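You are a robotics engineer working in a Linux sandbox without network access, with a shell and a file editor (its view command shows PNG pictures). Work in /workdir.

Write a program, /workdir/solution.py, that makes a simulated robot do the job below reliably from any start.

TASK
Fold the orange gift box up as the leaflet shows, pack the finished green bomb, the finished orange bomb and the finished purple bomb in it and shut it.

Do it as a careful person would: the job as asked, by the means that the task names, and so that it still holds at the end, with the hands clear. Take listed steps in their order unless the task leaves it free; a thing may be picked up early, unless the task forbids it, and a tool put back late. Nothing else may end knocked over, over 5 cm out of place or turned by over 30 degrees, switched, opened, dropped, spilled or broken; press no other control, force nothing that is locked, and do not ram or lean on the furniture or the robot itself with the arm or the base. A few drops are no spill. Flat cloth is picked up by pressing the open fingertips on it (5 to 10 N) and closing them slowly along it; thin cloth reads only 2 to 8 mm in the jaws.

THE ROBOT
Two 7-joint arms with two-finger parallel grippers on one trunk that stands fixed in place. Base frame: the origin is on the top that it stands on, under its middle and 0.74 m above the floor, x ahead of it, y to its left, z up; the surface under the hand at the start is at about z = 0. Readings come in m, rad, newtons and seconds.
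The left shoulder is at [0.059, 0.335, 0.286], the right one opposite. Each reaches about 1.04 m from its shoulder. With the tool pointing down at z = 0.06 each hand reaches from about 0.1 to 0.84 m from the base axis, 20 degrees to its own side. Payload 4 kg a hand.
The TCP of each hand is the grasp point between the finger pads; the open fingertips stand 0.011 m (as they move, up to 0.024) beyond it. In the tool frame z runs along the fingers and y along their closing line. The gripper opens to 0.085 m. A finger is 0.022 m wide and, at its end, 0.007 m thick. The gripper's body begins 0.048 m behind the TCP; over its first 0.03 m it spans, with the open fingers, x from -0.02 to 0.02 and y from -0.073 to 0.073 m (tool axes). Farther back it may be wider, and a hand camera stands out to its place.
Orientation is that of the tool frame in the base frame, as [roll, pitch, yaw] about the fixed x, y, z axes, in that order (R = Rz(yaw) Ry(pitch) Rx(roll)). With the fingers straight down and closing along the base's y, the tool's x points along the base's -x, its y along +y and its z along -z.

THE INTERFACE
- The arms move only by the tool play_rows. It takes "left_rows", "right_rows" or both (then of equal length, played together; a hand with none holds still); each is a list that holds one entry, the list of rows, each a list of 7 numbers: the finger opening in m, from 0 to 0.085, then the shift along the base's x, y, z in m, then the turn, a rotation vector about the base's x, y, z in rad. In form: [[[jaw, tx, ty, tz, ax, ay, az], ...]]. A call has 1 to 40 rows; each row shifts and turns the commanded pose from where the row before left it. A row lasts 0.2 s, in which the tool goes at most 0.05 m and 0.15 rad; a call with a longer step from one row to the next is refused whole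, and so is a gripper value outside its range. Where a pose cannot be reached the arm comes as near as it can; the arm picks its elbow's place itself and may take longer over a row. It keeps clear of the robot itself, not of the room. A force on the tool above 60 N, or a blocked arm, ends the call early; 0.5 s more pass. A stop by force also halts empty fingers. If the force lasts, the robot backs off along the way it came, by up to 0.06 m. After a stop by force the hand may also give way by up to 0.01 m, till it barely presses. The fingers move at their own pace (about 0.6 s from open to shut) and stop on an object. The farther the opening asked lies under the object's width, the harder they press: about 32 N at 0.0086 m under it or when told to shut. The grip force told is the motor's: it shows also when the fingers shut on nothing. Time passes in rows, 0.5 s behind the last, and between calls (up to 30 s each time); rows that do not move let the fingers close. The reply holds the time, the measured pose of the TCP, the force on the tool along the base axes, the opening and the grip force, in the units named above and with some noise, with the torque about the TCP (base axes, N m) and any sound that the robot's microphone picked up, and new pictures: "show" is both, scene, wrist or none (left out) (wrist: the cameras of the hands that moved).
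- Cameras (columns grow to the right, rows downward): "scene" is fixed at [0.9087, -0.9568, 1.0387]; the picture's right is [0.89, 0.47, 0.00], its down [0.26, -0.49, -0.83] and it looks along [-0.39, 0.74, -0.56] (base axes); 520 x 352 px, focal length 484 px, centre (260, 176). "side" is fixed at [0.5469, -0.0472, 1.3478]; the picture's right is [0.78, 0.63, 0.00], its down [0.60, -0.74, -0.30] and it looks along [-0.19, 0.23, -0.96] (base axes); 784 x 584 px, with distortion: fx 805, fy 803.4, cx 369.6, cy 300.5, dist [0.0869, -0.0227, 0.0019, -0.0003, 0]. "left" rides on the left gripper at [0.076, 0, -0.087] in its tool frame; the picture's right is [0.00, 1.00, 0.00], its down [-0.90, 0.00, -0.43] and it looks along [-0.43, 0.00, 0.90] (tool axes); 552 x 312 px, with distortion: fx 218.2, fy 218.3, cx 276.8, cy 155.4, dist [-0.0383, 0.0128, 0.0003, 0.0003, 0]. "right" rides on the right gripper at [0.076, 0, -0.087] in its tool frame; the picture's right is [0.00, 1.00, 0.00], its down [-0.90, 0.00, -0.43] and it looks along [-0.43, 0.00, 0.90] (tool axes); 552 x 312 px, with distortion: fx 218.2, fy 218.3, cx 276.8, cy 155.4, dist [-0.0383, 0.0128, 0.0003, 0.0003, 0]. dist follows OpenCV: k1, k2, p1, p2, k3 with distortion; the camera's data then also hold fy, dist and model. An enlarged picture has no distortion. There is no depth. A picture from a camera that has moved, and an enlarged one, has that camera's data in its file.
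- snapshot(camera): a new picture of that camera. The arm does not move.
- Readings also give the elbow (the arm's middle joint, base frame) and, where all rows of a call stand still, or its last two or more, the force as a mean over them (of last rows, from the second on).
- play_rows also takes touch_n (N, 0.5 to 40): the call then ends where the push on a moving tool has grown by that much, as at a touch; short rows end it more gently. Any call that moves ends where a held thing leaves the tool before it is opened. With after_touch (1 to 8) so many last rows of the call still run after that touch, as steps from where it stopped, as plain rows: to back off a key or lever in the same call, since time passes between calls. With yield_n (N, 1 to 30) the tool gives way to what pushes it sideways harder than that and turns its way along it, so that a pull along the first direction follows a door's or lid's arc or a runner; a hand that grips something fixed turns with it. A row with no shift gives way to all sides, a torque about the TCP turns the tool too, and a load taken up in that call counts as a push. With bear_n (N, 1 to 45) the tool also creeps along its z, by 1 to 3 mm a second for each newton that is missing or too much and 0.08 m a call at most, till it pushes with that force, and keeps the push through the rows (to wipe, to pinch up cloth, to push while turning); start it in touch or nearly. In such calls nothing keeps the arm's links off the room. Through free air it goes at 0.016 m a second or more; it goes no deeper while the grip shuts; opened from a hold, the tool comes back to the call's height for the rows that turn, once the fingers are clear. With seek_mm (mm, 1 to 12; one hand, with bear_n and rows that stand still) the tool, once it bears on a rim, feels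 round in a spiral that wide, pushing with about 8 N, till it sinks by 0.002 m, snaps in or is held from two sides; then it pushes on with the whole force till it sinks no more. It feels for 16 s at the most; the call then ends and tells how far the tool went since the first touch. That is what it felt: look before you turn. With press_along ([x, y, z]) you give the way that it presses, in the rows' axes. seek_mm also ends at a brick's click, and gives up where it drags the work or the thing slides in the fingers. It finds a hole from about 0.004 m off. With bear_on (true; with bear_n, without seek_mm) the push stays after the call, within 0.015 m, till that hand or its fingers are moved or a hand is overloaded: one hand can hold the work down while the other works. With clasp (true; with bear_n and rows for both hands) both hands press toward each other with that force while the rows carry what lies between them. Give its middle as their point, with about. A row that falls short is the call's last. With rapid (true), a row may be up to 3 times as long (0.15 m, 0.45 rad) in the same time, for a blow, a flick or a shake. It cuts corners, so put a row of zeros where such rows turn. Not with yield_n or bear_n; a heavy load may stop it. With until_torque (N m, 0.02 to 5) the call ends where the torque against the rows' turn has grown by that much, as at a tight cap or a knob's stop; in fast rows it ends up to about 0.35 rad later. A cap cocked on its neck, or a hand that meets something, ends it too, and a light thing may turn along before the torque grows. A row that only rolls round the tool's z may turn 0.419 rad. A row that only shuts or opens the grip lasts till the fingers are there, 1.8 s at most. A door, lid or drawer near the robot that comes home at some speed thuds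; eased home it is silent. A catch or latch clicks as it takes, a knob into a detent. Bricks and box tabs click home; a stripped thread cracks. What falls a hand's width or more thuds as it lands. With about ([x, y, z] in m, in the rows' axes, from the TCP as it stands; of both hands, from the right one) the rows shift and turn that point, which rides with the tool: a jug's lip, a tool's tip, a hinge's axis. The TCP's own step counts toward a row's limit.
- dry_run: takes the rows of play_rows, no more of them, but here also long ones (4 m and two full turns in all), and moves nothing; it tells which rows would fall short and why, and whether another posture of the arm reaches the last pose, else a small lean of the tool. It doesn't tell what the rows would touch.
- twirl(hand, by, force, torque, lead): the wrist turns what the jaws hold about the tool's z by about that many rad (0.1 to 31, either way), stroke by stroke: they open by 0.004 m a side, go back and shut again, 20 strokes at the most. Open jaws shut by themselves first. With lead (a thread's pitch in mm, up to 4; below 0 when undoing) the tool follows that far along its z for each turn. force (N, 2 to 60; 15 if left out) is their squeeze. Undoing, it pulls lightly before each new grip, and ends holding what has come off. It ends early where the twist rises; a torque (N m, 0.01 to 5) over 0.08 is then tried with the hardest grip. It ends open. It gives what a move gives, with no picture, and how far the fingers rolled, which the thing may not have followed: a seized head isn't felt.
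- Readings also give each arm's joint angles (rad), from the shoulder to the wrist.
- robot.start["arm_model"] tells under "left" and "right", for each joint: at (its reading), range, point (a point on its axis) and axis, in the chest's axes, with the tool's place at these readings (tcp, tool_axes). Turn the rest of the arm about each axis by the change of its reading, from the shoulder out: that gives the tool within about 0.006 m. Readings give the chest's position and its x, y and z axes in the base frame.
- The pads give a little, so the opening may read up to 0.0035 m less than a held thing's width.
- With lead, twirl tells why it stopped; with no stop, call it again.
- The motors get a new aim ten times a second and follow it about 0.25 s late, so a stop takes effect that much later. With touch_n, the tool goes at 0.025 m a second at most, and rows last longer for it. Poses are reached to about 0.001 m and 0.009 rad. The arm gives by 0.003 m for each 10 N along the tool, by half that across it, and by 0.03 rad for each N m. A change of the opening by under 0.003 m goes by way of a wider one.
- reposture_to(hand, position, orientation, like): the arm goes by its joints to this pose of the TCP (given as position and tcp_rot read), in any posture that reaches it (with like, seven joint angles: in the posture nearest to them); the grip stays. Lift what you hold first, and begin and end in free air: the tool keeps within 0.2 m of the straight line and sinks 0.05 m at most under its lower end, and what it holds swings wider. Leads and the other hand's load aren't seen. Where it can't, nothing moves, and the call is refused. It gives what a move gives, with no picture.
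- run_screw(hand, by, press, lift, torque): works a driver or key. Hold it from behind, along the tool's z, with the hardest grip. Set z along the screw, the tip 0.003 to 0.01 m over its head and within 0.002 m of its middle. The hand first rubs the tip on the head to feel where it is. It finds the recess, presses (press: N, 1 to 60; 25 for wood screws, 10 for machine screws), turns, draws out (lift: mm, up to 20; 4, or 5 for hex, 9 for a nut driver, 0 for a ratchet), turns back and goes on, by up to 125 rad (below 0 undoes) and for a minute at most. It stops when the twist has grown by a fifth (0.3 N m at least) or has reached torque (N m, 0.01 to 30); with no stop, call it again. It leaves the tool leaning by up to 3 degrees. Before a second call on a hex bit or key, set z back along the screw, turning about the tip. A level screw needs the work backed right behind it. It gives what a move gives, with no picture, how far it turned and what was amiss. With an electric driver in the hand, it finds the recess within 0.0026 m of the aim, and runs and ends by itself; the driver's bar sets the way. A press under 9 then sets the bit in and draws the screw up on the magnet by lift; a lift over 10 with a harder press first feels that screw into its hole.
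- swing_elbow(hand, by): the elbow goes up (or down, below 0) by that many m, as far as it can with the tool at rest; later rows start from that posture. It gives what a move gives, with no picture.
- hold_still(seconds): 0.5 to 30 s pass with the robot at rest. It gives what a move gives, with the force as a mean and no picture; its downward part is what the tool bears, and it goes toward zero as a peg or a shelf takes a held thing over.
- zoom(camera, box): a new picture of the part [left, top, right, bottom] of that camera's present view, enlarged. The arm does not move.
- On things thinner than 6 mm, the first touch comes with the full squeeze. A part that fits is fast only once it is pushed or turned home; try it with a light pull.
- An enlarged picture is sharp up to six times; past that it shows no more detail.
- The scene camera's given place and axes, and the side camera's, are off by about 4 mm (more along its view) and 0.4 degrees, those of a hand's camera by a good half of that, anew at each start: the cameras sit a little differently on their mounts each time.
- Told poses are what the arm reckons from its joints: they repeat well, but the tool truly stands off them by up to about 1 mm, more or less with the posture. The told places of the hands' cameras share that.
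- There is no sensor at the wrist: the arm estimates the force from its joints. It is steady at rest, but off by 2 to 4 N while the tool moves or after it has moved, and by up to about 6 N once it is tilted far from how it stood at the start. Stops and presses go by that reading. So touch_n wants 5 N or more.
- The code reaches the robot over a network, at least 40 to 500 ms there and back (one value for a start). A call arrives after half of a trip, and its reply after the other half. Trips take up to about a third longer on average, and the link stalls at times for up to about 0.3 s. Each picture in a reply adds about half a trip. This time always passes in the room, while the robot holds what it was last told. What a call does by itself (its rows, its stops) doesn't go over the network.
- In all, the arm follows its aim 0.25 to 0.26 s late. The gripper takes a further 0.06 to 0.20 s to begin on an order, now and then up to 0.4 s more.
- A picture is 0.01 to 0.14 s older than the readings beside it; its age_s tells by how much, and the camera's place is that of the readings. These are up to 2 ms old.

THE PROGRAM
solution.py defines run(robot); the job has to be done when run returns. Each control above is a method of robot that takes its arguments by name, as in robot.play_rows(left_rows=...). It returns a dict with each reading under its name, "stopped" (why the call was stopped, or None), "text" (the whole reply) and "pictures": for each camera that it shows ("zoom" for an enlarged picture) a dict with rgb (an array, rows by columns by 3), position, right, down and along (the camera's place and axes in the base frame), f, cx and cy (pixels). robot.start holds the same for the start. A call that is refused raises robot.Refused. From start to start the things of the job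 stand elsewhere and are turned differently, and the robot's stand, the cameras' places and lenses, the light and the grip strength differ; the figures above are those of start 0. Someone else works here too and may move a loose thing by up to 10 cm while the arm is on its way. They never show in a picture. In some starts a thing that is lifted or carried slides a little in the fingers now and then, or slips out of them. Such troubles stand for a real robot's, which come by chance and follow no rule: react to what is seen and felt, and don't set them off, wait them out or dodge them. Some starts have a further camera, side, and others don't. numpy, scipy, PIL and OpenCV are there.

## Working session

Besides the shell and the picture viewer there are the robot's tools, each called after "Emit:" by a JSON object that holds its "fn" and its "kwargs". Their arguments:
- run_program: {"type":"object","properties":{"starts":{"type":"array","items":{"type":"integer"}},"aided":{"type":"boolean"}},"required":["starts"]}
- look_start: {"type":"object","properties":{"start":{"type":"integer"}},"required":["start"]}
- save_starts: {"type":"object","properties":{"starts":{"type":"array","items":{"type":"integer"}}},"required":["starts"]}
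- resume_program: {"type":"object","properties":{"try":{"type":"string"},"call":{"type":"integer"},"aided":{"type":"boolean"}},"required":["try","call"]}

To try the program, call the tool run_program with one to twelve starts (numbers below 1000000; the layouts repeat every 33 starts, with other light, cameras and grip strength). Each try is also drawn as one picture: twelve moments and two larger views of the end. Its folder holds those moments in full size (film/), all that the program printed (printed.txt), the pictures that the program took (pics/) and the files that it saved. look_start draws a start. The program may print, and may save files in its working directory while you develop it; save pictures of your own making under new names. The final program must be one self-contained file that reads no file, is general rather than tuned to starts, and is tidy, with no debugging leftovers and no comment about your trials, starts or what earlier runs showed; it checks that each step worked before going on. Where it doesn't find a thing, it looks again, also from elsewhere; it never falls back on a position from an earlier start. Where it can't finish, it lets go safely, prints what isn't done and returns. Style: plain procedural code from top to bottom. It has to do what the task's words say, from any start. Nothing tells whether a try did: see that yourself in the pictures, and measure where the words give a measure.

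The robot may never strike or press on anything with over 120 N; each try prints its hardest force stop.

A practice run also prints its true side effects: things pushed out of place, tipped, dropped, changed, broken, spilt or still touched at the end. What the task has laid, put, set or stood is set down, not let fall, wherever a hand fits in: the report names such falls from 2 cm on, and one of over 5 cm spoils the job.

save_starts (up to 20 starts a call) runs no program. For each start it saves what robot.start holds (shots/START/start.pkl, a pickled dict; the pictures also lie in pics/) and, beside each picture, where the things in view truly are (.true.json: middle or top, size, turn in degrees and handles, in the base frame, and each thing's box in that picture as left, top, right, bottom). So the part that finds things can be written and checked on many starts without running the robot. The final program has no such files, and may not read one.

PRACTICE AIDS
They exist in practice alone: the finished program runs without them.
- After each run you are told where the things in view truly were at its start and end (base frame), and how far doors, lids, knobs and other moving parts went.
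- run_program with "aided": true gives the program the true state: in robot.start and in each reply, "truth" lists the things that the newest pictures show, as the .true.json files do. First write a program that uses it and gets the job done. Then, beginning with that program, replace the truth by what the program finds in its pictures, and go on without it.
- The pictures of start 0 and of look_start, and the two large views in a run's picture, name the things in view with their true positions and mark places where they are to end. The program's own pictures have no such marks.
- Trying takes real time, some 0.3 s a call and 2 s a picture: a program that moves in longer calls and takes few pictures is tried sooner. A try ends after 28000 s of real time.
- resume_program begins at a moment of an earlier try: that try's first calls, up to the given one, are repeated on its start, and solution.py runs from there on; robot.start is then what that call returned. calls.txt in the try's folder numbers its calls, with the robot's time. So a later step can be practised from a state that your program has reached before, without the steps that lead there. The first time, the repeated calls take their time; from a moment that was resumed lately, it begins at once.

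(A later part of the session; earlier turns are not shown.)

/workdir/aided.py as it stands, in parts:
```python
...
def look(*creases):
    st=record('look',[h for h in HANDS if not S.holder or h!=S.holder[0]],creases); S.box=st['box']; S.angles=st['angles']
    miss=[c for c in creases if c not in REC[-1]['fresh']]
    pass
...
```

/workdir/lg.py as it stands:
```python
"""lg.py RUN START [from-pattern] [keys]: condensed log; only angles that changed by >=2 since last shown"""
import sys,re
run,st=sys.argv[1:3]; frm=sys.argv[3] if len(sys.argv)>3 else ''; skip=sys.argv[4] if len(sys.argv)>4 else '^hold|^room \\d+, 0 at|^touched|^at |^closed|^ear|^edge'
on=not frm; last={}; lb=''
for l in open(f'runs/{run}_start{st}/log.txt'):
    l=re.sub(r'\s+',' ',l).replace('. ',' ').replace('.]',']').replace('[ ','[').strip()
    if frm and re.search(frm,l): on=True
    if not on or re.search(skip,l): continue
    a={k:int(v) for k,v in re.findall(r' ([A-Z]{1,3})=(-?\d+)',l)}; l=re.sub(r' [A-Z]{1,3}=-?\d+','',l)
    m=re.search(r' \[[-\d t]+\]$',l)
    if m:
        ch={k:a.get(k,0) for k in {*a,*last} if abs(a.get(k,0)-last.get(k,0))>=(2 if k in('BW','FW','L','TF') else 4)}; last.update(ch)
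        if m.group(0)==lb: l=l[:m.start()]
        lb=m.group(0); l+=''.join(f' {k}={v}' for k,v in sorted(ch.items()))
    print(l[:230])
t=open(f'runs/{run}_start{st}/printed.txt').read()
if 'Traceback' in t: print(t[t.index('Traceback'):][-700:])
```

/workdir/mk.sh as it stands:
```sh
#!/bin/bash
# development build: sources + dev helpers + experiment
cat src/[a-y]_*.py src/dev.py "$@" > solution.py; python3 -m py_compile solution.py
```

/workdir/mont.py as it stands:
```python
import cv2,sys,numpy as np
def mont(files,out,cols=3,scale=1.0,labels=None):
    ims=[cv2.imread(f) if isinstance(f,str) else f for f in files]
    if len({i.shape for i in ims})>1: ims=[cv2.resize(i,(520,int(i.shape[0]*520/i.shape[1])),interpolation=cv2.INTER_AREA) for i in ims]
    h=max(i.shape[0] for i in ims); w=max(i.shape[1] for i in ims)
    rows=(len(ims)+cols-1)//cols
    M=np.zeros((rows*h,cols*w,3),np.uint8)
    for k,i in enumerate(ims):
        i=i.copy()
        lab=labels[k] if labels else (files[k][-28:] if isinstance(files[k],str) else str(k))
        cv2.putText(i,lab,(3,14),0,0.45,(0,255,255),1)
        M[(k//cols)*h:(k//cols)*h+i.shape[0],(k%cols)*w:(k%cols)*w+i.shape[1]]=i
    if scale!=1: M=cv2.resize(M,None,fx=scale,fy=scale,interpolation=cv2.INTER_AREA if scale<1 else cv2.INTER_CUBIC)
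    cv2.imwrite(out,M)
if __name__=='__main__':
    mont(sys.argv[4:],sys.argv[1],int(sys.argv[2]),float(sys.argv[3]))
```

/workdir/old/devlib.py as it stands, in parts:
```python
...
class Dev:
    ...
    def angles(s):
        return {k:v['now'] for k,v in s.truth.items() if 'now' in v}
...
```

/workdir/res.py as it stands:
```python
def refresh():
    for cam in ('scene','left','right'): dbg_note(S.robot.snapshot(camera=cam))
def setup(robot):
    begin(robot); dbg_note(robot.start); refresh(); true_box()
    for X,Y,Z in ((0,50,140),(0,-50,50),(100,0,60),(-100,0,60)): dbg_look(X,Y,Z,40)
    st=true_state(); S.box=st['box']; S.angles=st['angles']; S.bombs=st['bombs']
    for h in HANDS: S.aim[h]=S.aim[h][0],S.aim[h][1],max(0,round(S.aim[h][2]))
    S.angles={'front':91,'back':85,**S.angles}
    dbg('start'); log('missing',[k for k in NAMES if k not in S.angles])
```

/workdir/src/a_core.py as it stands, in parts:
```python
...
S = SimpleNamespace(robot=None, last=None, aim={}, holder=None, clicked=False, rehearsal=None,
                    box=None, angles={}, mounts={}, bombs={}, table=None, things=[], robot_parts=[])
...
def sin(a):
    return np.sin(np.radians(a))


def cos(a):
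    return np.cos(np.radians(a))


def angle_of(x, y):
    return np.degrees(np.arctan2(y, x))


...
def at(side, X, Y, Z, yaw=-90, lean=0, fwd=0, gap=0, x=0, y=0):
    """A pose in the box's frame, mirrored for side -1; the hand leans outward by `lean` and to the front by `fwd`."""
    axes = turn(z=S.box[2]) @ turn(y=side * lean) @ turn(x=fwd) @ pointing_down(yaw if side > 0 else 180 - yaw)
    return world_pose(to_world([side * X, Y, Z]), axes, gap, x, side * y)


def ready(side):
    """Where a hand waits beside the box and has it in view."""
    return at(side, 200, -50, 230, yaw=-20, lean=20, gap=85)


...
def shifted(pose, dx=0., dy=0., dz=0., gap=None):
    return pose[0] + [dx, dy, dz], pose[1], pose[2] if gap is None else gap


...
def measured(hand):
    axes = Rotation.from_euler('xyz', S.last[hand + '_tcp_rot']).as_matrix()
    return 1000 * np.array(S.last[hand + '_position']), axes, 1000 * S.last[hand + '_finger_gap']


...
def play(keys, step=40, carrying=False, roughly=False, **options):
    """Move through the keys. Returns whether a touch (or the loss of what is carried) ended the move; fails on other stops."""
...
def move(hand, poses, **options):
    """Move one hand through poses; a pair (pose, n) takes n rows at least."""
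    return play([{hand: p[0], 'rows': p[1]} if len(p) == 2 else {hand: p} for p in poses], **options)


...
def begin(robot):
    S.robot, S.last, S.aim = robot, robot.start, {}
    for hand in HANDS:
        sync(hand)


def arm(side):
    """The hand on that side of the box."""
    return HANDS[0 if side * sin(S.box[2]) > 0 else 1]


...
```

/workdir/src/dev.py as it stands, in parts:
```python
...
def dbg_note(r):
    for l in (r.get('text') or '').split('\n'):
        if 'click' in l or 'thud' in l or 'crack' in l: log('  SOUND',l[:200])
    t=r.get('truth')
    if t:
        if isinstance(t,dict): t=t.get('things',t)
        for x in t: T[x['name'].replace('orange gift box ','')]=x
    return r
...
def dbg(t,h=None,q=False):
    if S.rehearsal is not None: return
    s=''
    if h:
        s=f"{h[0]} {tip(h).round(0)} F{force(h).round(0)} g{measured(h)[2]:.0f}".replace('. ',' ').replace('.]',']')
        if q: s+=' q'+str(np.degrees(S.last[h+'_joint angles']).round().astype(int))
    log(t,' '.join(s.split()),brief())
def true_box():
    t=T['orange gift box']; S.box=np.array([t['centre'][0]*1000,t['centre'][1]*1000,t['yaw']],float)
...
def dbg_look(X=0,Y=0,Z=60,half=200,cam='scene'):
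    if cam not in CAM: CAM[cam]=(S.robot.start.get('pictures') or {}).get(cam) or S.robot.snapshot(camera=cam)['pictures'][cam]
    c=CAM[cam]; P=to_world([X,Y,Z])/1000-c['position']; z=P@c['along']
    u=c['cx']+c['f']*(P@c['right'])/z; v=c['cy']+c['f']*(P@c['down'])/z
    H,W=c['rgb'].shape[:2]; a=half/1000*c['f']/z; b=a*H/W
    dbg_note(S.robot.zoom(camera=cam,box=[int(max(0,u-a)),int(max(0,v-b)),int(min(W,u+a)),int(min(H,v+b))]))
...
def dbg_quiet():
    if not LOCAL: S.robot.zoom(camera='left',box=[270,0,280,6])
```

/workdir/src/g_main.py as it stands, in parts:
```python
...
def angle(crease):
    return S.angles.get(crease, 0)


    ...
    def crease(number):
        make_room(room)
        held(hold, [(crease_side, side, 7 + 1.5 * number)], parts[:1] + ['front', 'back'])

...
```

```bash
cd /workdir; for s in 47 58 51 63 59 55 46 54; do echo "#### $s"; python3 lg.py 057 $s '' '^hold|^room|^touched|^at |^closed|^ear|^edge|^pushed|^carried|^lifted|^stood|^held|^grip|^bent|^upright|^rolled' | cut -c1-140; done
```

```text
#### 47
layout 14
STOP a pose is out of reach left hand out of reach, approached as far as the arm can: row 18 (row 18: the arm would meet the robot's body; s
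FAILED creasing the front wall: a pose is out of reach [153 -45 81]
== creasing the front wall
STOP a pose is out of reach left hand out of reach, approached as far as the arm can: row 18 (row 18: the arm would meet the robot's body; s
FAILED creasing the front wall: a pose is out of reach
== creasing the front wall
STOP a pose is out of reach left hand out of reach, approached as far as the arm can: row 18 (row 18: the arm would meet the robot's body; s
FAILED creasing the front wall: a pose is out of reach
== creasing the front wall
STOP a pose is out of reach left hand out of reach, approached as far as the arm can: row 18 (row 18: the arm would meet the robot's body; s
FAILED creasing the front wall: a pose is out of reach
== creasing the front wall
STOP a pose is out of reach left hand out of reach, approached as far as the arm can: row 18 (row 18: the arm would meet the robot's body; s
FAILED creasing the front wall: a pose is out of reach
== creasing the front wall
end
clock 160.7 {'green': array([279., -198., 38]), 'orange': array([220., -267., 38]), 'purple': array([162., -335., 38])}
#### 58
layout 25
STOP a pose is out of reach left hand out of reach, approached as far as the arm can: row 19 (row 19: the arm would meet the robot's body; s
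FAILED creasing the front wall: a pose is out of reach [102 -23 97]
== creasing the front wall
STOP a pose is out of reach left hand out of reach, approached as far as the arm can: row 19 (row 19: the arm would meet the robot's body; s
FAILED creasing the front wall: a pose is out of reach
== creasing the front wall
STOP a pose is out of reach left hand out of reach, approached as far as the arm can: row 19 (row 19: the arm would meet the robot's body; s
FAILED creasing the front wall: a pose is out of reach
== creasing the front wall
STOP a pose is out of reach left hand out of reach, approached as far as the arm can: row 19 (row 19: the arm would meet the robot's body; s
FAILED creasing the front wall: a pose is out of reach
== creasing the front wall
STOP a pose is out of reach left hand out of reach, approached as far as the arm can: row 19 (row 19: the arm would meet the robot's body; s
FAILED creasing the front wall: a pose is out of reach
== creasing the front wall
end
clock 163.7 {'green': array([71., -323., 38]), 'orange': array([161., -315., 38]), 'purple': array([251., -306., 38])}
#### 51
layout 18
STOP a pose is out of reach left hand out of reach, approached as far as the arm can: row 21 (row 21: the arm would meet the robot's body; s
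FAILED creasing the front wall: a pose is out of reach [249 60 39]
== creasing the front wall
== creasing the front wall [232 66 36] FW=19
== creasing the back wall [231 71 36 t23] BW=23 FW=21
STOP a pose is out of reach right hand out of reach, approached as far as the arm can: row 8 (row 8: the arm would meet the robot's body; sh
FAILED standing the back wall up: a pose is out of reach [233 67 36] BW=10
== standing the back wall up [233 69 36 t14] BW=16
STOP a pose is out of reach right hand out of reach, approached as far as the arm can: row 8 (row 8: the arm would meet the robot's body; sh
FAILED standing the back wall up: a pose is out of reach [234 68 37] BW=10
== standing the back wall up [233 69 37 t14] BW=16
STOP a pose is out of reach right hand out of reach, approached as far as the arm can: row 9 (row 9: the arm would meet the robot's body; sh
FAILED standing the back wall up: a pose is out of reach [234 68 37] BW=10
== standing the back wall up [233 70 37 t14] BW=16
STOP a pose is out of reach right hand out of reach, approached as far as the arm can: row 8 (row 8: the arm would meet the robot's body; sh
FAILED standing the back wall up: a pose is out of reach [234 69 37] BW=10
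== standing the back wall up [233 71 37 t14] BW=16
end
clock 500.1 {'green': array([-150., -249., 38]), 'orange': array([-220., -305., 38]), 'purple': array([-290., -361., 38])}
#### 63
layout 30
STOP a pose is out of reach right hand out of reach, approached as far as the arm can: row 4 (row 4: the arm would meet the other arm; short
FAILED creasing the front wall: a pose is out of reach [165 32 -37]
STOP a pose is out of reach right hand out of reach, approached as far as the arm can: row 4 (row 4: the arm would meet the other arm; short
== creasing the front wall
STOP a pose is out of reach left hand out of reach, approached as far as the arm can: row 24 (row 24: the arm would meet the robot's body; s
FAILED creasing the front wall: a pose is out of reach [168 68 -14]
== creasing the front wall
STOP a pose is out of reach left hand out of reach, approached as far as the arm can: row 24 (row 24: the arm would meet the robot's body; s
FAILED creasing the front wall: a pose is out of reach
  go_home()
    ~~~~~~~^^
  File "solution.py", line 231, in go_home
    S.last = S.robot.reposture_to(hand=hand, position=[0.38, SHOULDER[hand][1] / 1000, 0.32], orientation=[np.pi, 0., 0.],
             ~~~~~~~~~~~~~~~~~~~~^^^^^^^^^^^^^^^^^^^^^^^^^^^^^^^^^^^^^^^^^^^^^^^^^^^^^^^^^^^^^^^^^^^^^^^^^^^^^^^^^^^^^^^^^
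                                  like=[0., 0.1, 0., 1.65, 0., 1.4, 0.])
                                  ^^^^^^^^^^^^^^^^^^^^^^^^^^^^^^^^^^^^^^
           ~~~~~~~~~~~~^^
Refused: it found no way there; nothing moved

#### 59
layout 26
== creasing the front wall [370 -209 91] FW=18
== creasing the back wall [366 -212 91 t23] BW=23 FW=22
== standing the back wall up [384 -215 87] BW=83
== standing the back wall up [386 -216 87] BW=94 LBE=-28 RBE=-28
== standing the front wall up [376 -187 90] BW=86 FW=90 LFE=-13 RFE=-13
== turning the ears in [339 -185 75] BW=81 FW=84 RBE=92 RFE=93
== turning the ears in [340 -187 89] BW=84 LBE=91 LFE=96
== creasing a side flap [341 -188 89] LIW=4 LOW=12 LWT=7
== squaring the walls [343 -190 89] BW=89 FW=90
down r [-107 -11 35] F[-8 2 27] g8 [344 -193 88] LFE=90 LIW=104 LOW=90 LWT=76
SOUND heard: click
down r [-108 -11 24] F[-10 2 27] g8 LIW=97 LWT=83
== rolling a side wall [345 -193 88]
== creasing a side flap [346 -193 89] ROW=13 RWT=5
down l [106 -9 34] F[5 3 16] g8 [347 -191 89] RIW=108 ROW=90 RWT=72
down l [106 -9 24] F[6 4 17] g8
down l [106 -9 13] F[5 3 16] g8 RIW=103 RWT=77
== rolling a side wall [347 -190 89]
end
clock 870.5 {'green': array([620., 163., 38]), 'orange': array([531., 152., 38]), 'purple': array([442., 142., 38])}
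#### 55
layout 22
== creasing the front wall [332 -195 87] FW=20
== creasing the back wall [328 -197 87 t24] BW=24 FW=22
== standing the back wall up [334 -198 86] BW=94 LBE=-25 RBE=-25 TF=-3
== standing the front wall up [333 -198 87] FW=90 LFE=-13 RFE=-13
== turning the ears in [306 -354 88] BW=83 FW=82 RBE=94 RFE=93
== turning the ears in [254 -268 92] FW=84 LBE=96 LFE=94
== creasing a side flap [291 -290 102] FW=90 LIW=5
== creasing a side flap [293 -293 102] LOW=12 LWT=5
== squaring the walls [293 -294 102] BW=89
down r [-105 -10 36] F[-3 8 22] g13 [294 -298 102] LBE=90 LFE=90 LIW=95 LOW=90 LWT=77
SOUND heard: click
down r [-108 -11 24] F[-7 7 22] g8 [295 -298 102] LWT=84
== rolling a side wall
== creasing a side flap [300 -300 91] ROW=13
down l [105 -11 34] F[6 -0 11] g8 [301 -299 91] RBE=90 RIW=109 ROW=90 RWT=71
down l [105 -11 25] F[8 -2 14] g8 [301 -299 92] RIW=102 RWT=79
down l [105 -11 13] F[8 2 12] g8
== rolling a side wall RIW=98
end
clock 877.8 {'green': array([627., 58., 38]), 'orange': array([538., 62., 38]), 'purple': array([448., 66., 38])}
#### 46
layout 13
== creasing the front wall [404 -189 93] FW=19
== creasing the back wall [400 -190 93 t23] BW=23 FW=22
== standing the back wall up [407 -191 93] BW=92 LBE=-23 RBE=-23 TF=-3
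== standing the front wall up FW=90 LFE=-13 RFE=-13
== turning the ears in [410 -247 88] BW=83 FW=82 RBE=91 RFE=96
== turning the ears in [355 -189 92] FW=84 LBE=95 LFE=93
== creasing a side flap [357 -191 92] LIW=6 LOW=8 LWT=8
== squaring the walls [357 -192 92] BW=89 FW=90
down r [-106 -11 34] F[-7 5 21] g8 [359 -194 92] LBE=90 LIW=108 LOW=90 LWT=72
down r [-106 -11 24] F[-7 4 22] g8 LIW=99 LWT=82
SOUND heard: click
down r [-107 -10 13] F[-7 4 23] g8
== rolling a side wall LIW=95
== creasing a side flap [360 -191 92] ROW=13 RWT=6
down l [105 -11 36] F[6 2 18] g8 [362 -188 92] RFE=90 RIW=109 ROW=90 RWT=71
down l [105 -11 24] F[8 4 15] g8 RIW=100 RWT=81
SOUND heard: click
down l [105 -11 13] F[4 3 13] g8
== rolling a side wall RIW=96
== turning a wing in [377 -201 88] RLW=100
== turning a wing in [356 -188 92] BW=91 LLW=101
STOP stopped in row 3 (left hand): the held thing left the tool; the commanded pose is now the measured one
== creasing the tuck [357 -190 92] BW=86 L=-24 TF=92
down l [12 -6 26] F[-1 -1 2] g52 [346 -140 99] TF=45
== packing the green bomb
down l [-18 -5 26] F[1 0 1] g51
== packing the orange bomb [346 -139 99]
down r [4 -4 25] F[0 -1 -3] g52
== packing the purple bomb [346 -138 99]
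low l [-50 -52 72] F[0 -3 3] g0 BW=90 L=61 RLW=95 TF=114
== tucking the flap in [347 -138 100] FW=88 L=34 TF=68
low l [-53 -53 74] F[-1 -6 4] g0 [345 -138 101] L=74 LFE=89 RLW=89 TF=109
== tucking the flap in [347 -137 101] TF=102
== shutting the lid [351 -137 101] L=91 LLW=91 TF=88
end
clock 1095.4 {'green': array([60., -0., 29]), 'orange': array([-60., 1., 29]), 'purple': array([4., -3., 29])}
#### 54
layout 21
== creasing the front wall [401 166 88] FW=19
== creasing the back wall [398 167 88 t24] BW=24 FW=21
== standing the back wall up [404 168 89] BW=91 LBE=-19 RBE=-19 TF=-3
== standing the front wall up [403 169 89] FW=90 LFE=-13 RFE=-13
== turning the ears in [395 138 99] BW=80 FW=84 LBE=94 LFE=93
== turning the ears in [410 72 88] RBE=96 RFE=92
== creasing a side flap [412 73 88] ROW=10 RWT=10
== squaring the walls [414 75 89] BW=87 FW=90
SOUND heard: click
down l [106 -10 33] F[4 2 18] g8 [416 77 89] RBE=90 RIW=97 ROW=90 RWT=84
== rolling a side wall
== creasing a side flap [418 76 88] LOW=12 LWT=5
down r [-106 -11 35] F[-7 6 18] g8 [420 74 88] LBE=90 LIW=106 LOW=90 LWT=75
down r [-106 -11 24] F[-9 4 16] g8 LIW=99 LWT=81
SOUND heard: click
down r [-106 -11 14] F[-9 3 17] g8
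== rolling a side wall [421 74 88]
== turning a wing in [422 74 88] BW=91 LLW=101
== turning a wing in [423 75 88] RLW=102
STOP stopped in row 3 (right hand): the held thing left the tool; the commanded pose is now the measured one
== creasing the tuck [425 75 88] BW=88 L=-27 TF=91
down l [17 -2 21] F[1 2 1] g51 [393 73 81] TF=47
== packing the green bomb
down l [-14 -2 21] F[2 2 3] g54
== packing the orange bomb [393 74 81]
down l [1 -0 21] F[2 2 8] g51
== packing the purple bomb
low r [49 -47 69] F[-2 -3 3] g0 [388 74 81] BW=90 L=64 TF=114
== tucking the flap in [389 74 80] FW=83 L=35 TF=68
low r [51 -46 69] F[-1 -6 5] g0 [384 74 80] BW=88 L=73 RLW=98 TF=113
== tucking the flap in [387 74 80] L=44 LFE=89 TF=68
low r [50 -44 68] F[-1 -5 2] g0 [384 74 80] BW=85 L=77 TF=111
== tucking the flap in [394 73 80] L=47 TF=68
low r [49 -42 67] F[-2 -5 2] g0 [394 72 79 t5] L=84 TF=110
== tucking the flap in [403 69 80] BW=83 L=52 TF=68
FAILED shutting the lid: tucking the flap in
== shutting the lid
low r [50 -49 72] F[-1 -6 2] g0 [403 69 78 t1] L=86 TF=105
== tucking the flap in [406 69 78] L=78 TF=90
== shutting the lid [407 68 78] BW=85 L=97 LLW=92 RLW=89 TF=82
end
clock 1297.2 {'green': array([62., 8., 29]), 'orange': array([-58., 4., 29]), 'purple': array([2., 0., 29])}
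```

```bash
cd /workdir
for r in 050_start6 051_start6 052_start6 053_start6 054_start6 055_start10 056_start10 057_start47 057_start58 057_start51 057_start63 057_start59 057_start55 057_start46 057_start54; do echo $r $(stat -c %y runs/$r/pics/$(ls -tr runs/$r/pics | head -1) | cut -c12-19) $(stat -c %y runs/$r/log.txt | cut -c12-19) $(stat -c %y runs/$r/film.png | cut -c12-19) $(stat -c %w runs/$r | cut -c12-19) $(ls runs/$r/pics/*.png | wc -l); done; grep -h STOP runs/057_start{47,58,51,63}/log.txt | sort -u | cut -c1-400; python3 lg.py 057 47 '' 'xx' | head -12
```

```text
050_start6 00:00:00 03:29:35 00:00:00 02:50:38 131
051_start6 00:00:00 04:03:23 00:00:00 03:35:19 8
052_start6 00:00:00 04:06:36 00:00:00 04:05:32 13
053_start6 00:00:00 04:09:06 00:00:00 04:08:01 13
054_start6 00:00:00 04:11:59 00:00:00 04:11:58 8
055_start10 00:00:00 04:38:43 00:00:00 04:16:44 1
056_start10 00:00:00 05:04:52 00:00:00 04:40:56 1
057_start47 00:00:00 05:16:28 00:00:00 05:11:30 26
057_start58 00:00:00 05:16:30 00:00:00 05:11:29 26
057_start51 00:00:00 05:27:45 00:00:00 05:12:00 68
057_start63 00:00:00 05:20:36 00:00:00 05:12:01 32
057_start59 00:00:00 05:41:47 00:00:00 05:11:29 92
057_start55 00:00:00 05:40:30 00:00:00 05:12:01 78
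057_start46 00:00:00 05:49:13 00:00:00 05:12:03 121
057_start54 00:00:00 05:56:36 00:00:00 05:11:28 132
  STOP a pose is out of reach left hand out of reach, approached as far as the arm can: row 18 (row 18: the arm would meet the robot's body; short by 0.008 m and 0.0 rad)
  STOP a pose is out of reach left hand out of reach, approached as far as the arm can: row 19 (row 19: the arm would meet the robot's body; short by 0.034 m and 0.0 rad)
  STOP a pose is out of reach left hand out of reach, approached as far as the arm can: row 19 (row 19: the arm would meet the robot's body; short by 0.036 m and 0.0 rad)
  STOP a pose is out of reach left hand out of reach, approached as far as the arm can: row 21 (row 21: the arm would meet the robot's body; short by 0.022 m and 0.0 rad)
  STOP a pose is out of reach left hand out of reach, approached as far as the arm can: row 24 (row 24: the arm would meet the robot's body; short by 0.006 m and 0.052 rad)
  STOP a pose is out of reach right hand out of reach, approached as far as the arm can: row 4 (row 4: the arm would meet the other arm; short by 0.01 m and 0.0 rad)
  STOP a pose is out of reach right hand out of reach, approached as far as the arm can: row 4 (row 4: the arm would meet the other arm; short by 0.011 m and 0.0 rad)
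  STOP a pose is out of reach right hand out of reach, approached as far as the arm can: row 8 (row 8: the arm would meet the robot's body; short by 0.003 m and 0.035 rad)
  STOP a pose is out of reach right hand out of reach, approached as far as the arm can: row 8 (row 8: the arm would meet the robot's body; short by 0.005 m and 0.07 rad)
  STOP a pose is out of reach right hand out of reach, approached as far as the arm can: row 9 (row 9: the arm would meet the robot's body; short by 0.011 m and 0.122 rad)
layout 14
room -197, 8 at [250 -20 162] [204 -101 58]
pushed to [152.1 -31.4 100.4] r [228 -64 130] F[-0 0 0] g0 [153 -45 81]
STOP a pose is out of reach left hand out of reach, approached as far as the arm can: row 18 (row 18: the arm would meet the robot's body; short by 0.008 m and 0.0 rad)
FAILED creasing the front wall: a pose is out of reach
== creasing the front wall
room -193, 8 at [250 -20 162]
STOP a pose is out of reach left hand out of reach, approached as far as the arm can: row 18 (row 18: the arm would meet the robot's body; short by 0.008 m and 0.0 rad)
FAILED creasing the front wall: a pose is out of reach
== creasing the front wall
room -193, 8 at [250 -20 162]
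STOP a pose is out of reach left hand out of reach, approached as far as the arm can: row 18 (row 18: the arm would meet the robot's body; short by 0.008 m and 0.0 rad)
```

```bash
cd /workdir
cp src/f_shut.py old/f_shut_057.py
cat > src/f_shut.py <<'EOF'


# ---------------------------------------------------------------- shutting
# The hand of `side` works on the lid, while a fingertip of the other hand backs the box.

def backstop(side, X, Y):
    return at(-side, X, Y, 44, lean=62, fwd=-11, x=11)


def way_behind(side):
    return [at(-side, 200, -20, 100, lean=58), backstop(side, 160, 68), backstop(side, 66, 68)]


def on_tuck(lid, tuck, s):
    """Y and Z of the spot on the tuck's outer face that lies s from its crease."""
    a = lid + tuck
    return np.array([53 - 98.9 * sin(lid) - s * sin(a) + 1.25 * cos(a), 69.45 + 98.9 * cos(lid) + s * cos(a) + 1.25 * sin(a)])


def bend_lid(side, lid0, tuck0):
    """Bring the lid forward and the tuck in with one fingertip, on the tuck's end and then on its face, and hold them so."""
    def finger(a):
        tuck = np.interp(a, [lid0 + tuck0, max(lid0 + tuck0 + 10, 60), 90, 140], [tuck0, 75, 93, 121])
        fwd = np.interp(a, [40, 110, 160], [-28, 0, 8])
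        s, x = (63, 10) if a - fwd < 90 else (42, -11)
        return at(side, -50, *on_tuck(a - tuck, tuck, s), lean=5, fwd=fwd, x=x)

    hand, stopper, first, way = arm(side), arm(-side), lid0 + tuck0, way_behind(side)
    play([{hand: at(side, 200, -40, 260), stopper: way[0]}, {hand: at(side, -50, -10, 270, lean=5), stopper: way[1]}])
    move(hand, [shifted(finger(first - 12), dz=40)] + [(finger(first - a), 2) for a in (12, 8, 4, 0)]
         + [finger(a) for a in np.arange(first + 3, 101, 3)])
    dbg('upright', hand)
    play([{stopper: way[2]}, {stopper: backstop(side, 66, 53), 'rows': 5}] + [{hand: finger(a)} for a in range(102, 167, 3)] + [{'rows': 30}])
    dbg('bent', hand)
    move(hand, [(at(side, -50, -85, 110, lean=5), 10), at(side, -45, -90, 180, lean=5), at(side, 100, -80, 220, lean=8)])
    play([{stopper: pose} for pose in way[::-1]] + [{hand: ready(side), stopper: ready(-side)}])


def shut_lid(side, lid0, tuck0):
    """With the open hand astride the lid's edge, the front finger guides the tuck inside the front wall and the rear one presses the lid home."""
    def astride(front, rear):
        span = np.subtract(rear, front)
        return at(side, -35, *(front + span / 2), yaw=0, lean=3, fwd=angle_of(*span), gap=np.hypot(*span))

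    def guiding(lid, tuck, s, gap=84):
        fwd = np.interp(lid + tuck, [90, 170, 187], [-10, 12, 20])
        return astride(on_tuck(lid, tuck, s), on_tuck(lid, tuck, s) + gap * np.array([cos(fwd), sin(fwd)]))

    def on_lid(lid):
        return np.array([51 - 43 * sin(lid) + 1.25 * cos(lid), 69.45 + 43 * cos(lid) + 1.25 * sin(lid)])

    hand, stopper, way, entry = arm(side), arm(-side), way_behind(side), min(max(lid0, 48), 62)
    start = guiding(min(lid0, 62) - 4, tuck0 - 10, 45)
    play([{hand: at(side, 100, -40, 240, yaw=0, gap=84), stopper: way[0]}, {hand: shifted(start, dz=220 - start[0][2]), stopper: way[1]},
          {stopper: way[2]}, {stopper: backstop(side, 66, 53), 'rows': 5}, {hand: start}])
    move(hand, [guiding(min(lid0, 62) * (1 - t * t) + entry * t * t, tuck0 + (121 - tuck0) * t, 45 - 9 * t) for t in np.linspace(0, 1, 22)])
    dbg('entry', hand)
    move(hand, [guiding(lid, 121, 36, 84 - 30 * t) for t, lid in zip(np.linspace(0, 1, 10), np.linspace(entry, 65, 10))])
    dbg('inside', hand)
    move(hand, [(astride([-62, 77], on_lid(68)), 8)])
    dbg('handed over', hand)
    move(hand, [(astride([-68, 72], on_lid(84)), 6), (astride([-68, 64], on_lid(96)), 6)])
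    dbg('home', hand)
    move(hand, [(astride([-51, 63], on_lid(96)), 6), (astride([-51, 63], on_lid(96)), 40)])
    dbg('held', hand)
    move(hand, [(astride([-64, 64], on_lid(96)), 4), (astride([-64, 85], [8, 85]), 8), astride([-64, 160], [8, 160])])
    play([{stopper: pose} for pose in way[::-1]] + [{hand: ready(side), stopper: ready(-side)}])
EOF
cat > x1.py <<'EOF'
def run(robot):
    setup(robot); side=1
    bend_lid(side,angle('lid')+angle('back')-90,angle('tuck'))
    look(); dbg('rest'); dbg_look(0,0,80,150)
    shut_lid(side,angle('lid')+S.angles.get('back',90)-90,angle('tuck'))
    look(); dbg('end'); dbg_look(0,0,80,150)
    dbg_quiet()
EOF
./mk.sh aided.py res.py x1.py
```

```text
(no output)
```

Emit:
{"fn": "resume_program", "kwargs": {"try": "050_start6", "call": 372, "aided": true}}

```text
start 6: the program ran to its end; ended at 1060 s after 30 calls; force stops 0; side effects: none; picture: runs/058_start6/film.png
truly, at the start (base frame, m): orange gift box middle [0.31, -0.227, 0.001], turned 61.0 degrees; finished green bomb middle [0.393, 0.239, 0.038], turned 96.0 degrees; orange gift box inside top [0.307, -0.225, 0.003], turned 61.0 degrees; finished orange bomb middle [0.303, 0.245, 0.038], turned 74.0 degrees; finished purple bomb middle [0.213, 0.252, 0.038], turned 91.0 degrees; orange gift box right front ear middle [0.445, -0.156, 0.001], turned to -0.0 degrees (shut 90.0, open 0.0); orange gift box right outer wall middle [0.379, -0.103, 0.001], turned to -0.0 degrees (shut 90.0, open 0.0); orange gift box right wall top middle [0.397, -0.07, 0.001], turned to -0.0 degrees (shut 90.0, open 0.0); orange gift box front wall middle [0.385, -0.268, 0.001], turned to 0.0 degrees (shut 90.0, open 0.0); orange gift box right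 inner wall middle [0.415, -0.039, 0.001], turned to -0.0 degrees (shut 90.0, open 0.0); orange gift box right back ear middle [0.299, -0.075, 0.001], turned to 0.0 degrees (shut 90.0, open 0.0); orange gift box back wall middle [0.236, -0.185, 0.001], turned to -0.0 degrees (shut 90.0, open 0.0); orange gift box left front ear middle [0.322, -0.378, 0.001], turned to -0.0 degrees (shut 90.0, open 0.0); orange gift box right lid wing middle [0.222, -0.037, 0.001], turned to 0.0 degrees (shut 90.0, open 0.0); gift board middle [0.303, 0.245, 0.006], turned 86.0 degrees; orange gift box left outer wall middle [0.242, -0.35, 0.001], turned to -0.0 degrees (shut 90.0, open 0.0)
truly, at the end (base frame, m): orange gift box middle [0.34, -0.142, 0.001], turned 101.0 degrees; finished green bomb middle [0.332, -0.079, 0.029], turned 94.0 degrees; orange gift box inside top [0.336, -0.143, 0.003], turned 101.0 degrees; finished orange bomb middle [0.353, -0.202, 0.029], turned 69.0 degrees; finished purple bomb middle [0.343, -0.139, 0.029], turned 95.0 degrees; orange gift box left wall top middle [0.361, -0.245, 0.07], turned to 91.0 degrees (shut 90.0, open 0.0); orange gift box right wall top middle [0.319, -0.04, 0.07], turned to 84.6 degrees (shut 90.0, open 0.0); orange gift box left lid wing middle [0.357, -0.238, 0.042], turned to 89.9 degrees (shut 90.0, open 0.0); orange gift box right lid wing middle [0.319, -0.047, 0.042], turned to 89.3 degrees (shut 90.0, open 0.0); orange gift box right outer wall middle [0.319, -0.037, 0.036], turned to 89.6 degrees (shut 90.0, open 0.0); orange gift box left outer wall middle [0.361, -0.247, 0.036], turned to 89.6 degrees (shut 90.0, open 0.0); orange gift box right inner wall middle [0.32, -0.043, 0.037], turned to 94.8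 degrees (shut 90.0, open 0.0); orange gift box left inner wall middle [0.36, -0.241, 0.036], turned to 88.4 degrees (shut 90.0, open 0.0); orange gift box left back ear middle [0.333, -0.25, 0.034], turned to 89.5 degrees (shut 90.0, open 0.0); orange gift box lid middle [0.34, -0.142, 0.068], turned to 91.7 degrees (shut 90.0, open 0.0); orange gift box front wall middle [0.39, -0.132, 0.035], turned to 89.6 degrees (shut 90.0, open 0.0)
truly, parts that move: orange gift box right front ear turns from 90 (shut) to 0 (open) degrees: -0 at the start, -0 to -0 on the way, -0 at the end; orange gift box right outer wall turns from 90 (shut) to 0 (open) degrees: -0 at the start, -0 to 89.6 on the way, 89.6 at the end; orange gift box right wall top turns from 90 (shut) to 0 (open) degrees: -0 at the start, -0 to 84.6 on the way, 84.6 at the end; orange gift box front wall turns from 90 (shut) to 0 (open) degrees: 0 at the start, 0 to 90.8 on the way, 89.6 at the end; orange gift box right inner wall turns from 90 (shut) to 0 (open) degrees: -0 at the start, -0 to 94.9 on the way, 94.8 at the end; orange gift box right back ear turns from 90 (shut) to 0 (open) degrees: 0 at the start, 0 to 0 on the way, 0 at the end; orange gift box back wall turns from 90 (shut) to 0 (open) degrees: -0 at the start, -0 to 91.1 on the way, 90.8 at the end; orange gift box left front ear turns from 90 (shut) to 0 (open) degrees: -0 at the start, -0 to -0 on the way, -0 at the end
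```

```bash
cd /workdir; python3 lg.py 058 6; python3 mont.py v/a.png 2 1 $(ls runs/058_start6/pics/*zoom.png | tail -3 | head -2)
```

```text
start [344 -140 99] L=-22 LBE=89 LIW=88 LLW=99 LOW=90 LWT=91 RIW=95 RLW=100 ROW=90 RWT=84 TF=44
missing [('ear', 1, 1), ('ear', 1, -1), ('ear', -1, -1)]
upright l [-50 -3 164] F[-1 -0 5] g0 BW=90 FW=91 L=4 TF=98
bent l [-49 -45 102] F[1 -6 5] g0 [341 -140 99] L=48 TF=114
rest [342 -139 100] L=25 TF=68
entry l [-35 8 111] F[3 -5 4] g85 [338 -140 101] L=46 TF=114
inside l [-35 -12 85] F[2 -4 3] g55 [337 -140 102] L=62
handed over l [-36 -24 83] F[1 2 5] g75 [341 -140 102] FW=88 L=65 TF=105
home l [-36 -28 69] F[2 1 8] g78 [343 -141 103] FW=86 L=91 LLW=90 RLW=89 TF=88
held l [-38 -23 69] F[0 -1 7] g58 [340 -142 101] FW=90
end
```

View /workdir/v/a.png

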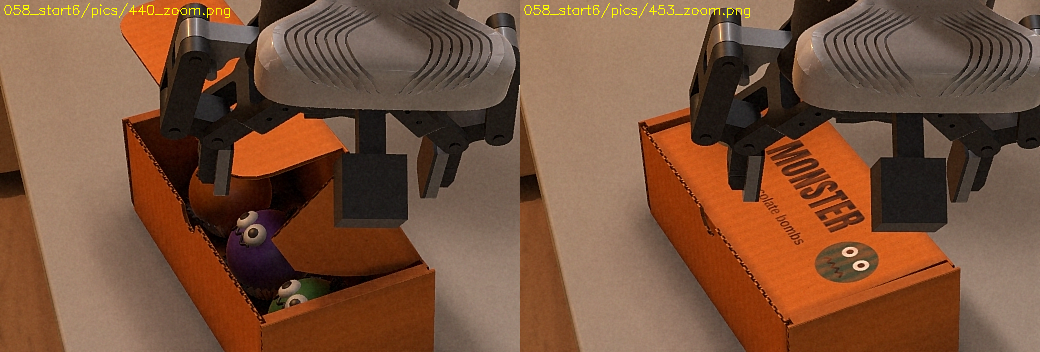

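```bash
cd /workdir; cat > x3.py <<'EOF'
def run(robot):
    begin(robot); dbg_note(robot.start); S.box=np.array([308.,-258,95]); dbg_note(robot.snapshot(camera='left')); true_box()
    side=1; hand='left'; S.aim[hand]=S.aim[hand][0],S.aim[hand][1],measured(hand)[2]
    dbg('rolled',hand)
    for Z,g in ((35,5),(24,0)):
        move(hand, [(at(side, 104, -10, Z, gap=14), 3),(at(side, 104, -10, Z, gap=g), 6)]); dbg('pinched',hand)
        move(hand, [(at(side, 104, -10, Z, gap=20), 3),at(side, 104, -10, 86, gap=20),(at(side, 102, -10, 84), 3)]); dbg('above',hand)
        for z in (72,69,66):
            move(hand, [(at(side, 102, -10, z), 4)]); dbg('press',hand)
        move(hand, [(at(side, 102, -10, 86), 3),(at(side, 102, -10, 86,gap=40), 3)]); dbg('up',hand)
        if S.clicked: break
        move(hand, [at(side, 100, -10, Z,gap=40)])
EOF
./mk.sh aided.py res.py x3.py
```

```text
(no output)
```

Emit:
{"fn": "resume_program", "kwargs": {"try": "050_start10", "call": 245, "aided": true}}

```text
start 10: the program ran to its end; ended at 677 s after 7 calls; force stops 0; side effects: giftbox is still touched; giftbox left inner is still touched; picture: runs/059_start10/film.png
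truly, at the start (base frame, m): orange gift box middle [0.182, -0.135, 0.001], turned 119.0 degrees; finished green bomb middle [0.196, 0.302, 0.038], turned -166.0 degrees; orange gift box inside top [0.178, -0.137, 0.003], turned 119.0 degrees; finished orange bomb middle [0.202, 0.212, 0.038], turned 172.0 degrees; finished purple bomb middle [0.207, 0.122, 0.038], turned -171.0 degrees; orange gift box left front ear middle [0.317, -0.204, 0.001], turned to -0.0 degrees (shut 90.0, open 0.0); orange gift box front wall middle [0.256, -0.093, 0.001], turned to 0.0 degrees (shut 90.0, open 0.0); orange gift box left outer wall middle [0.251, -0.258, 0.001], turned to -0.0 degrees (shut 90.0, open 0.0); orange gift box left wall top middle [0.269, -0.29, 0.001], turned to -0.0 degrees (shut 90.0, open 0.0); orange gift box left inner wall middle [0.287, -0.322, 0.001], turned to -0.0 degrees (shut 90.0, open 0.0); gift board middle [0.202, 0.212, 0.006], turned -176.0 degrees; orange gift box right front ear middle [0.193, 0.017, 0.001], turned to -0.0 degrees (shut 90.0, open 0.0); orange gift box left back ear middle [0.171, -0.286, 0.001], turned to 0.0 degrees (shut 90.0, open 0.0); orange gift box back wall middle [0.107, -0.176, 0.001], turned to -0.0 degrees (shut 90.0, open 0.0)
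truly, at the end (base frame, m): orange gift box middle [0.308, -0.258, 0.001], turned 95.0 degrees; finished green bomb middle [0.196, 0.302, 0.038], turned -166.0 degrees; orange gift box inside top [0.304, -0.258, 0.003], turned 95.0 degrees; finished orange bomb middle [0.202, 0.212, 0.038], turned 172.0 degrees; finished purple bomb middle [0.207, 0.122, 0.038], turned -171.0 degrees; orange gift box right wall top middle [0.298, -0.154, 0.07], turned to 90.6 degrees (shut 90.0, open 0.0); orange gift box left inner wall middle [0.318, -0.358, 0.037], turned to 96.0 degrees (shut 90.0, open 0.0); orange gift box front wall middle [0.359, -0.253, 0.035], turned to 90.1 degrees (shut 90.0, open 0.0); orange gift box left outer wall middle [0.318, -0.365, 0.036], turned to 89.6 degrees (shut 90.0, open 0.0); orange gift box left front ear middle [0.346, -0.359, 0.034], turned to 89.5 degrees (shut 90.0, open 0.0); orange gift box back wall middle [0.256, -0.263, 0.036], turned to 88.6 degrees (shut 90.0, open 0.0); orange gift box right inner wall middle [0.299, -0.157, 0.036], turned to 88.8 degrees (shut 90.0, open 0.0); orange gift box right outer wall middle [0.298, -0.151, 0.036], turned to 89.6 degrees (shut 90.0, open 0.0); orange gift box right front ear middle [0.327, -0.151, 0.034], turned to 89.5 degrees (shut 90.0, open 0.0); orange gift box left wall top middle [0.318, -0.362, 0.07], turned to 83.4 degrees (shut 90.0, open 0.0); orange gift box right back ear middle [0.269, -0.157, 0.034], turned to 89.4 degrees (shut 90.0, open 0.0)
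truly, parts that move: orange gift box left front ear turns from 90 (shut) to 0 (open) degrees: -0 at the start, -0 to 89.5 on the way, 89.5 at the end; orange gift box front wall turns from 90 (shut) to 0 (open) degrees: 0 at the start, 0 to 90.1 on the way, 90.1 at the end; orange gift box left outer wall turns from 90 (shut) to 0 (open) degrees: -0 at the start, -0 to 89.6 on the way, 89.6 at the end; orange gift box left wall top turns from 90 (shut) to 0 (open) degrees: -0 at the start, -0 to 83.4 on the way, 83.4 at the end; orange gift box left inner wall turns from 90 (shut) to 0 (open) degrees: -0 at the start, -0 to 96 on the way, 96 at the end; orange gift box right front ear turns from 90 (shut) to 0 (open) degrees: -0 at the start, -0 to 90 on the way, 89.5 at the end; orange gift box left back ear turns from 90 (shut) to 0 (open) degrees: 0 at the start, 0 to 0 on the way, 0 at the end; orange gift box back wall turns from 90 (shut) to 0 (open) degrees: -0 at the start, -0 to 88.7 on the way, 88.6 at the end
```

```bash
cd /workdir; sed -E 's/ (BW|FW|LBE|LFE|LIW|LOW|LWT|RBE|RFE)=[-0-9]+//g' runs/059_start10/log.txt
```

```text
rolled l [101 -9 33] F[-4 -0 -4] g13 [308 -258 95] RIW=97 ROW=89 RWT=76
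pinched l [103 -9 35] F[-3 2 -0] g8 [308 -258 95] RIW=109 ROW=90 RWT=71
above l [102 -10 83] F[-1 1 -0] g0 [308 -258 95] RIW=99 ROW=90 RWT=80
  SOUND heard: click
press l [103 -10 73] F[-2 -1 1] g0 [308 -258 95] RIW=96 ROW=90 RWT=84
press l [102 -10 72] F[1 2 6] g0 [308 -258 95] RIW=95 ROW=90 RWT=84
press l [102 -10 72] F[ 2 2 12] g0 [308 -258 95] RIW=89 ROW=90 RWT=90
up l [102 -10 85] F[0 2 0] g40 [308 -258 95] RIW=89 ROW=90 RWT=91
```

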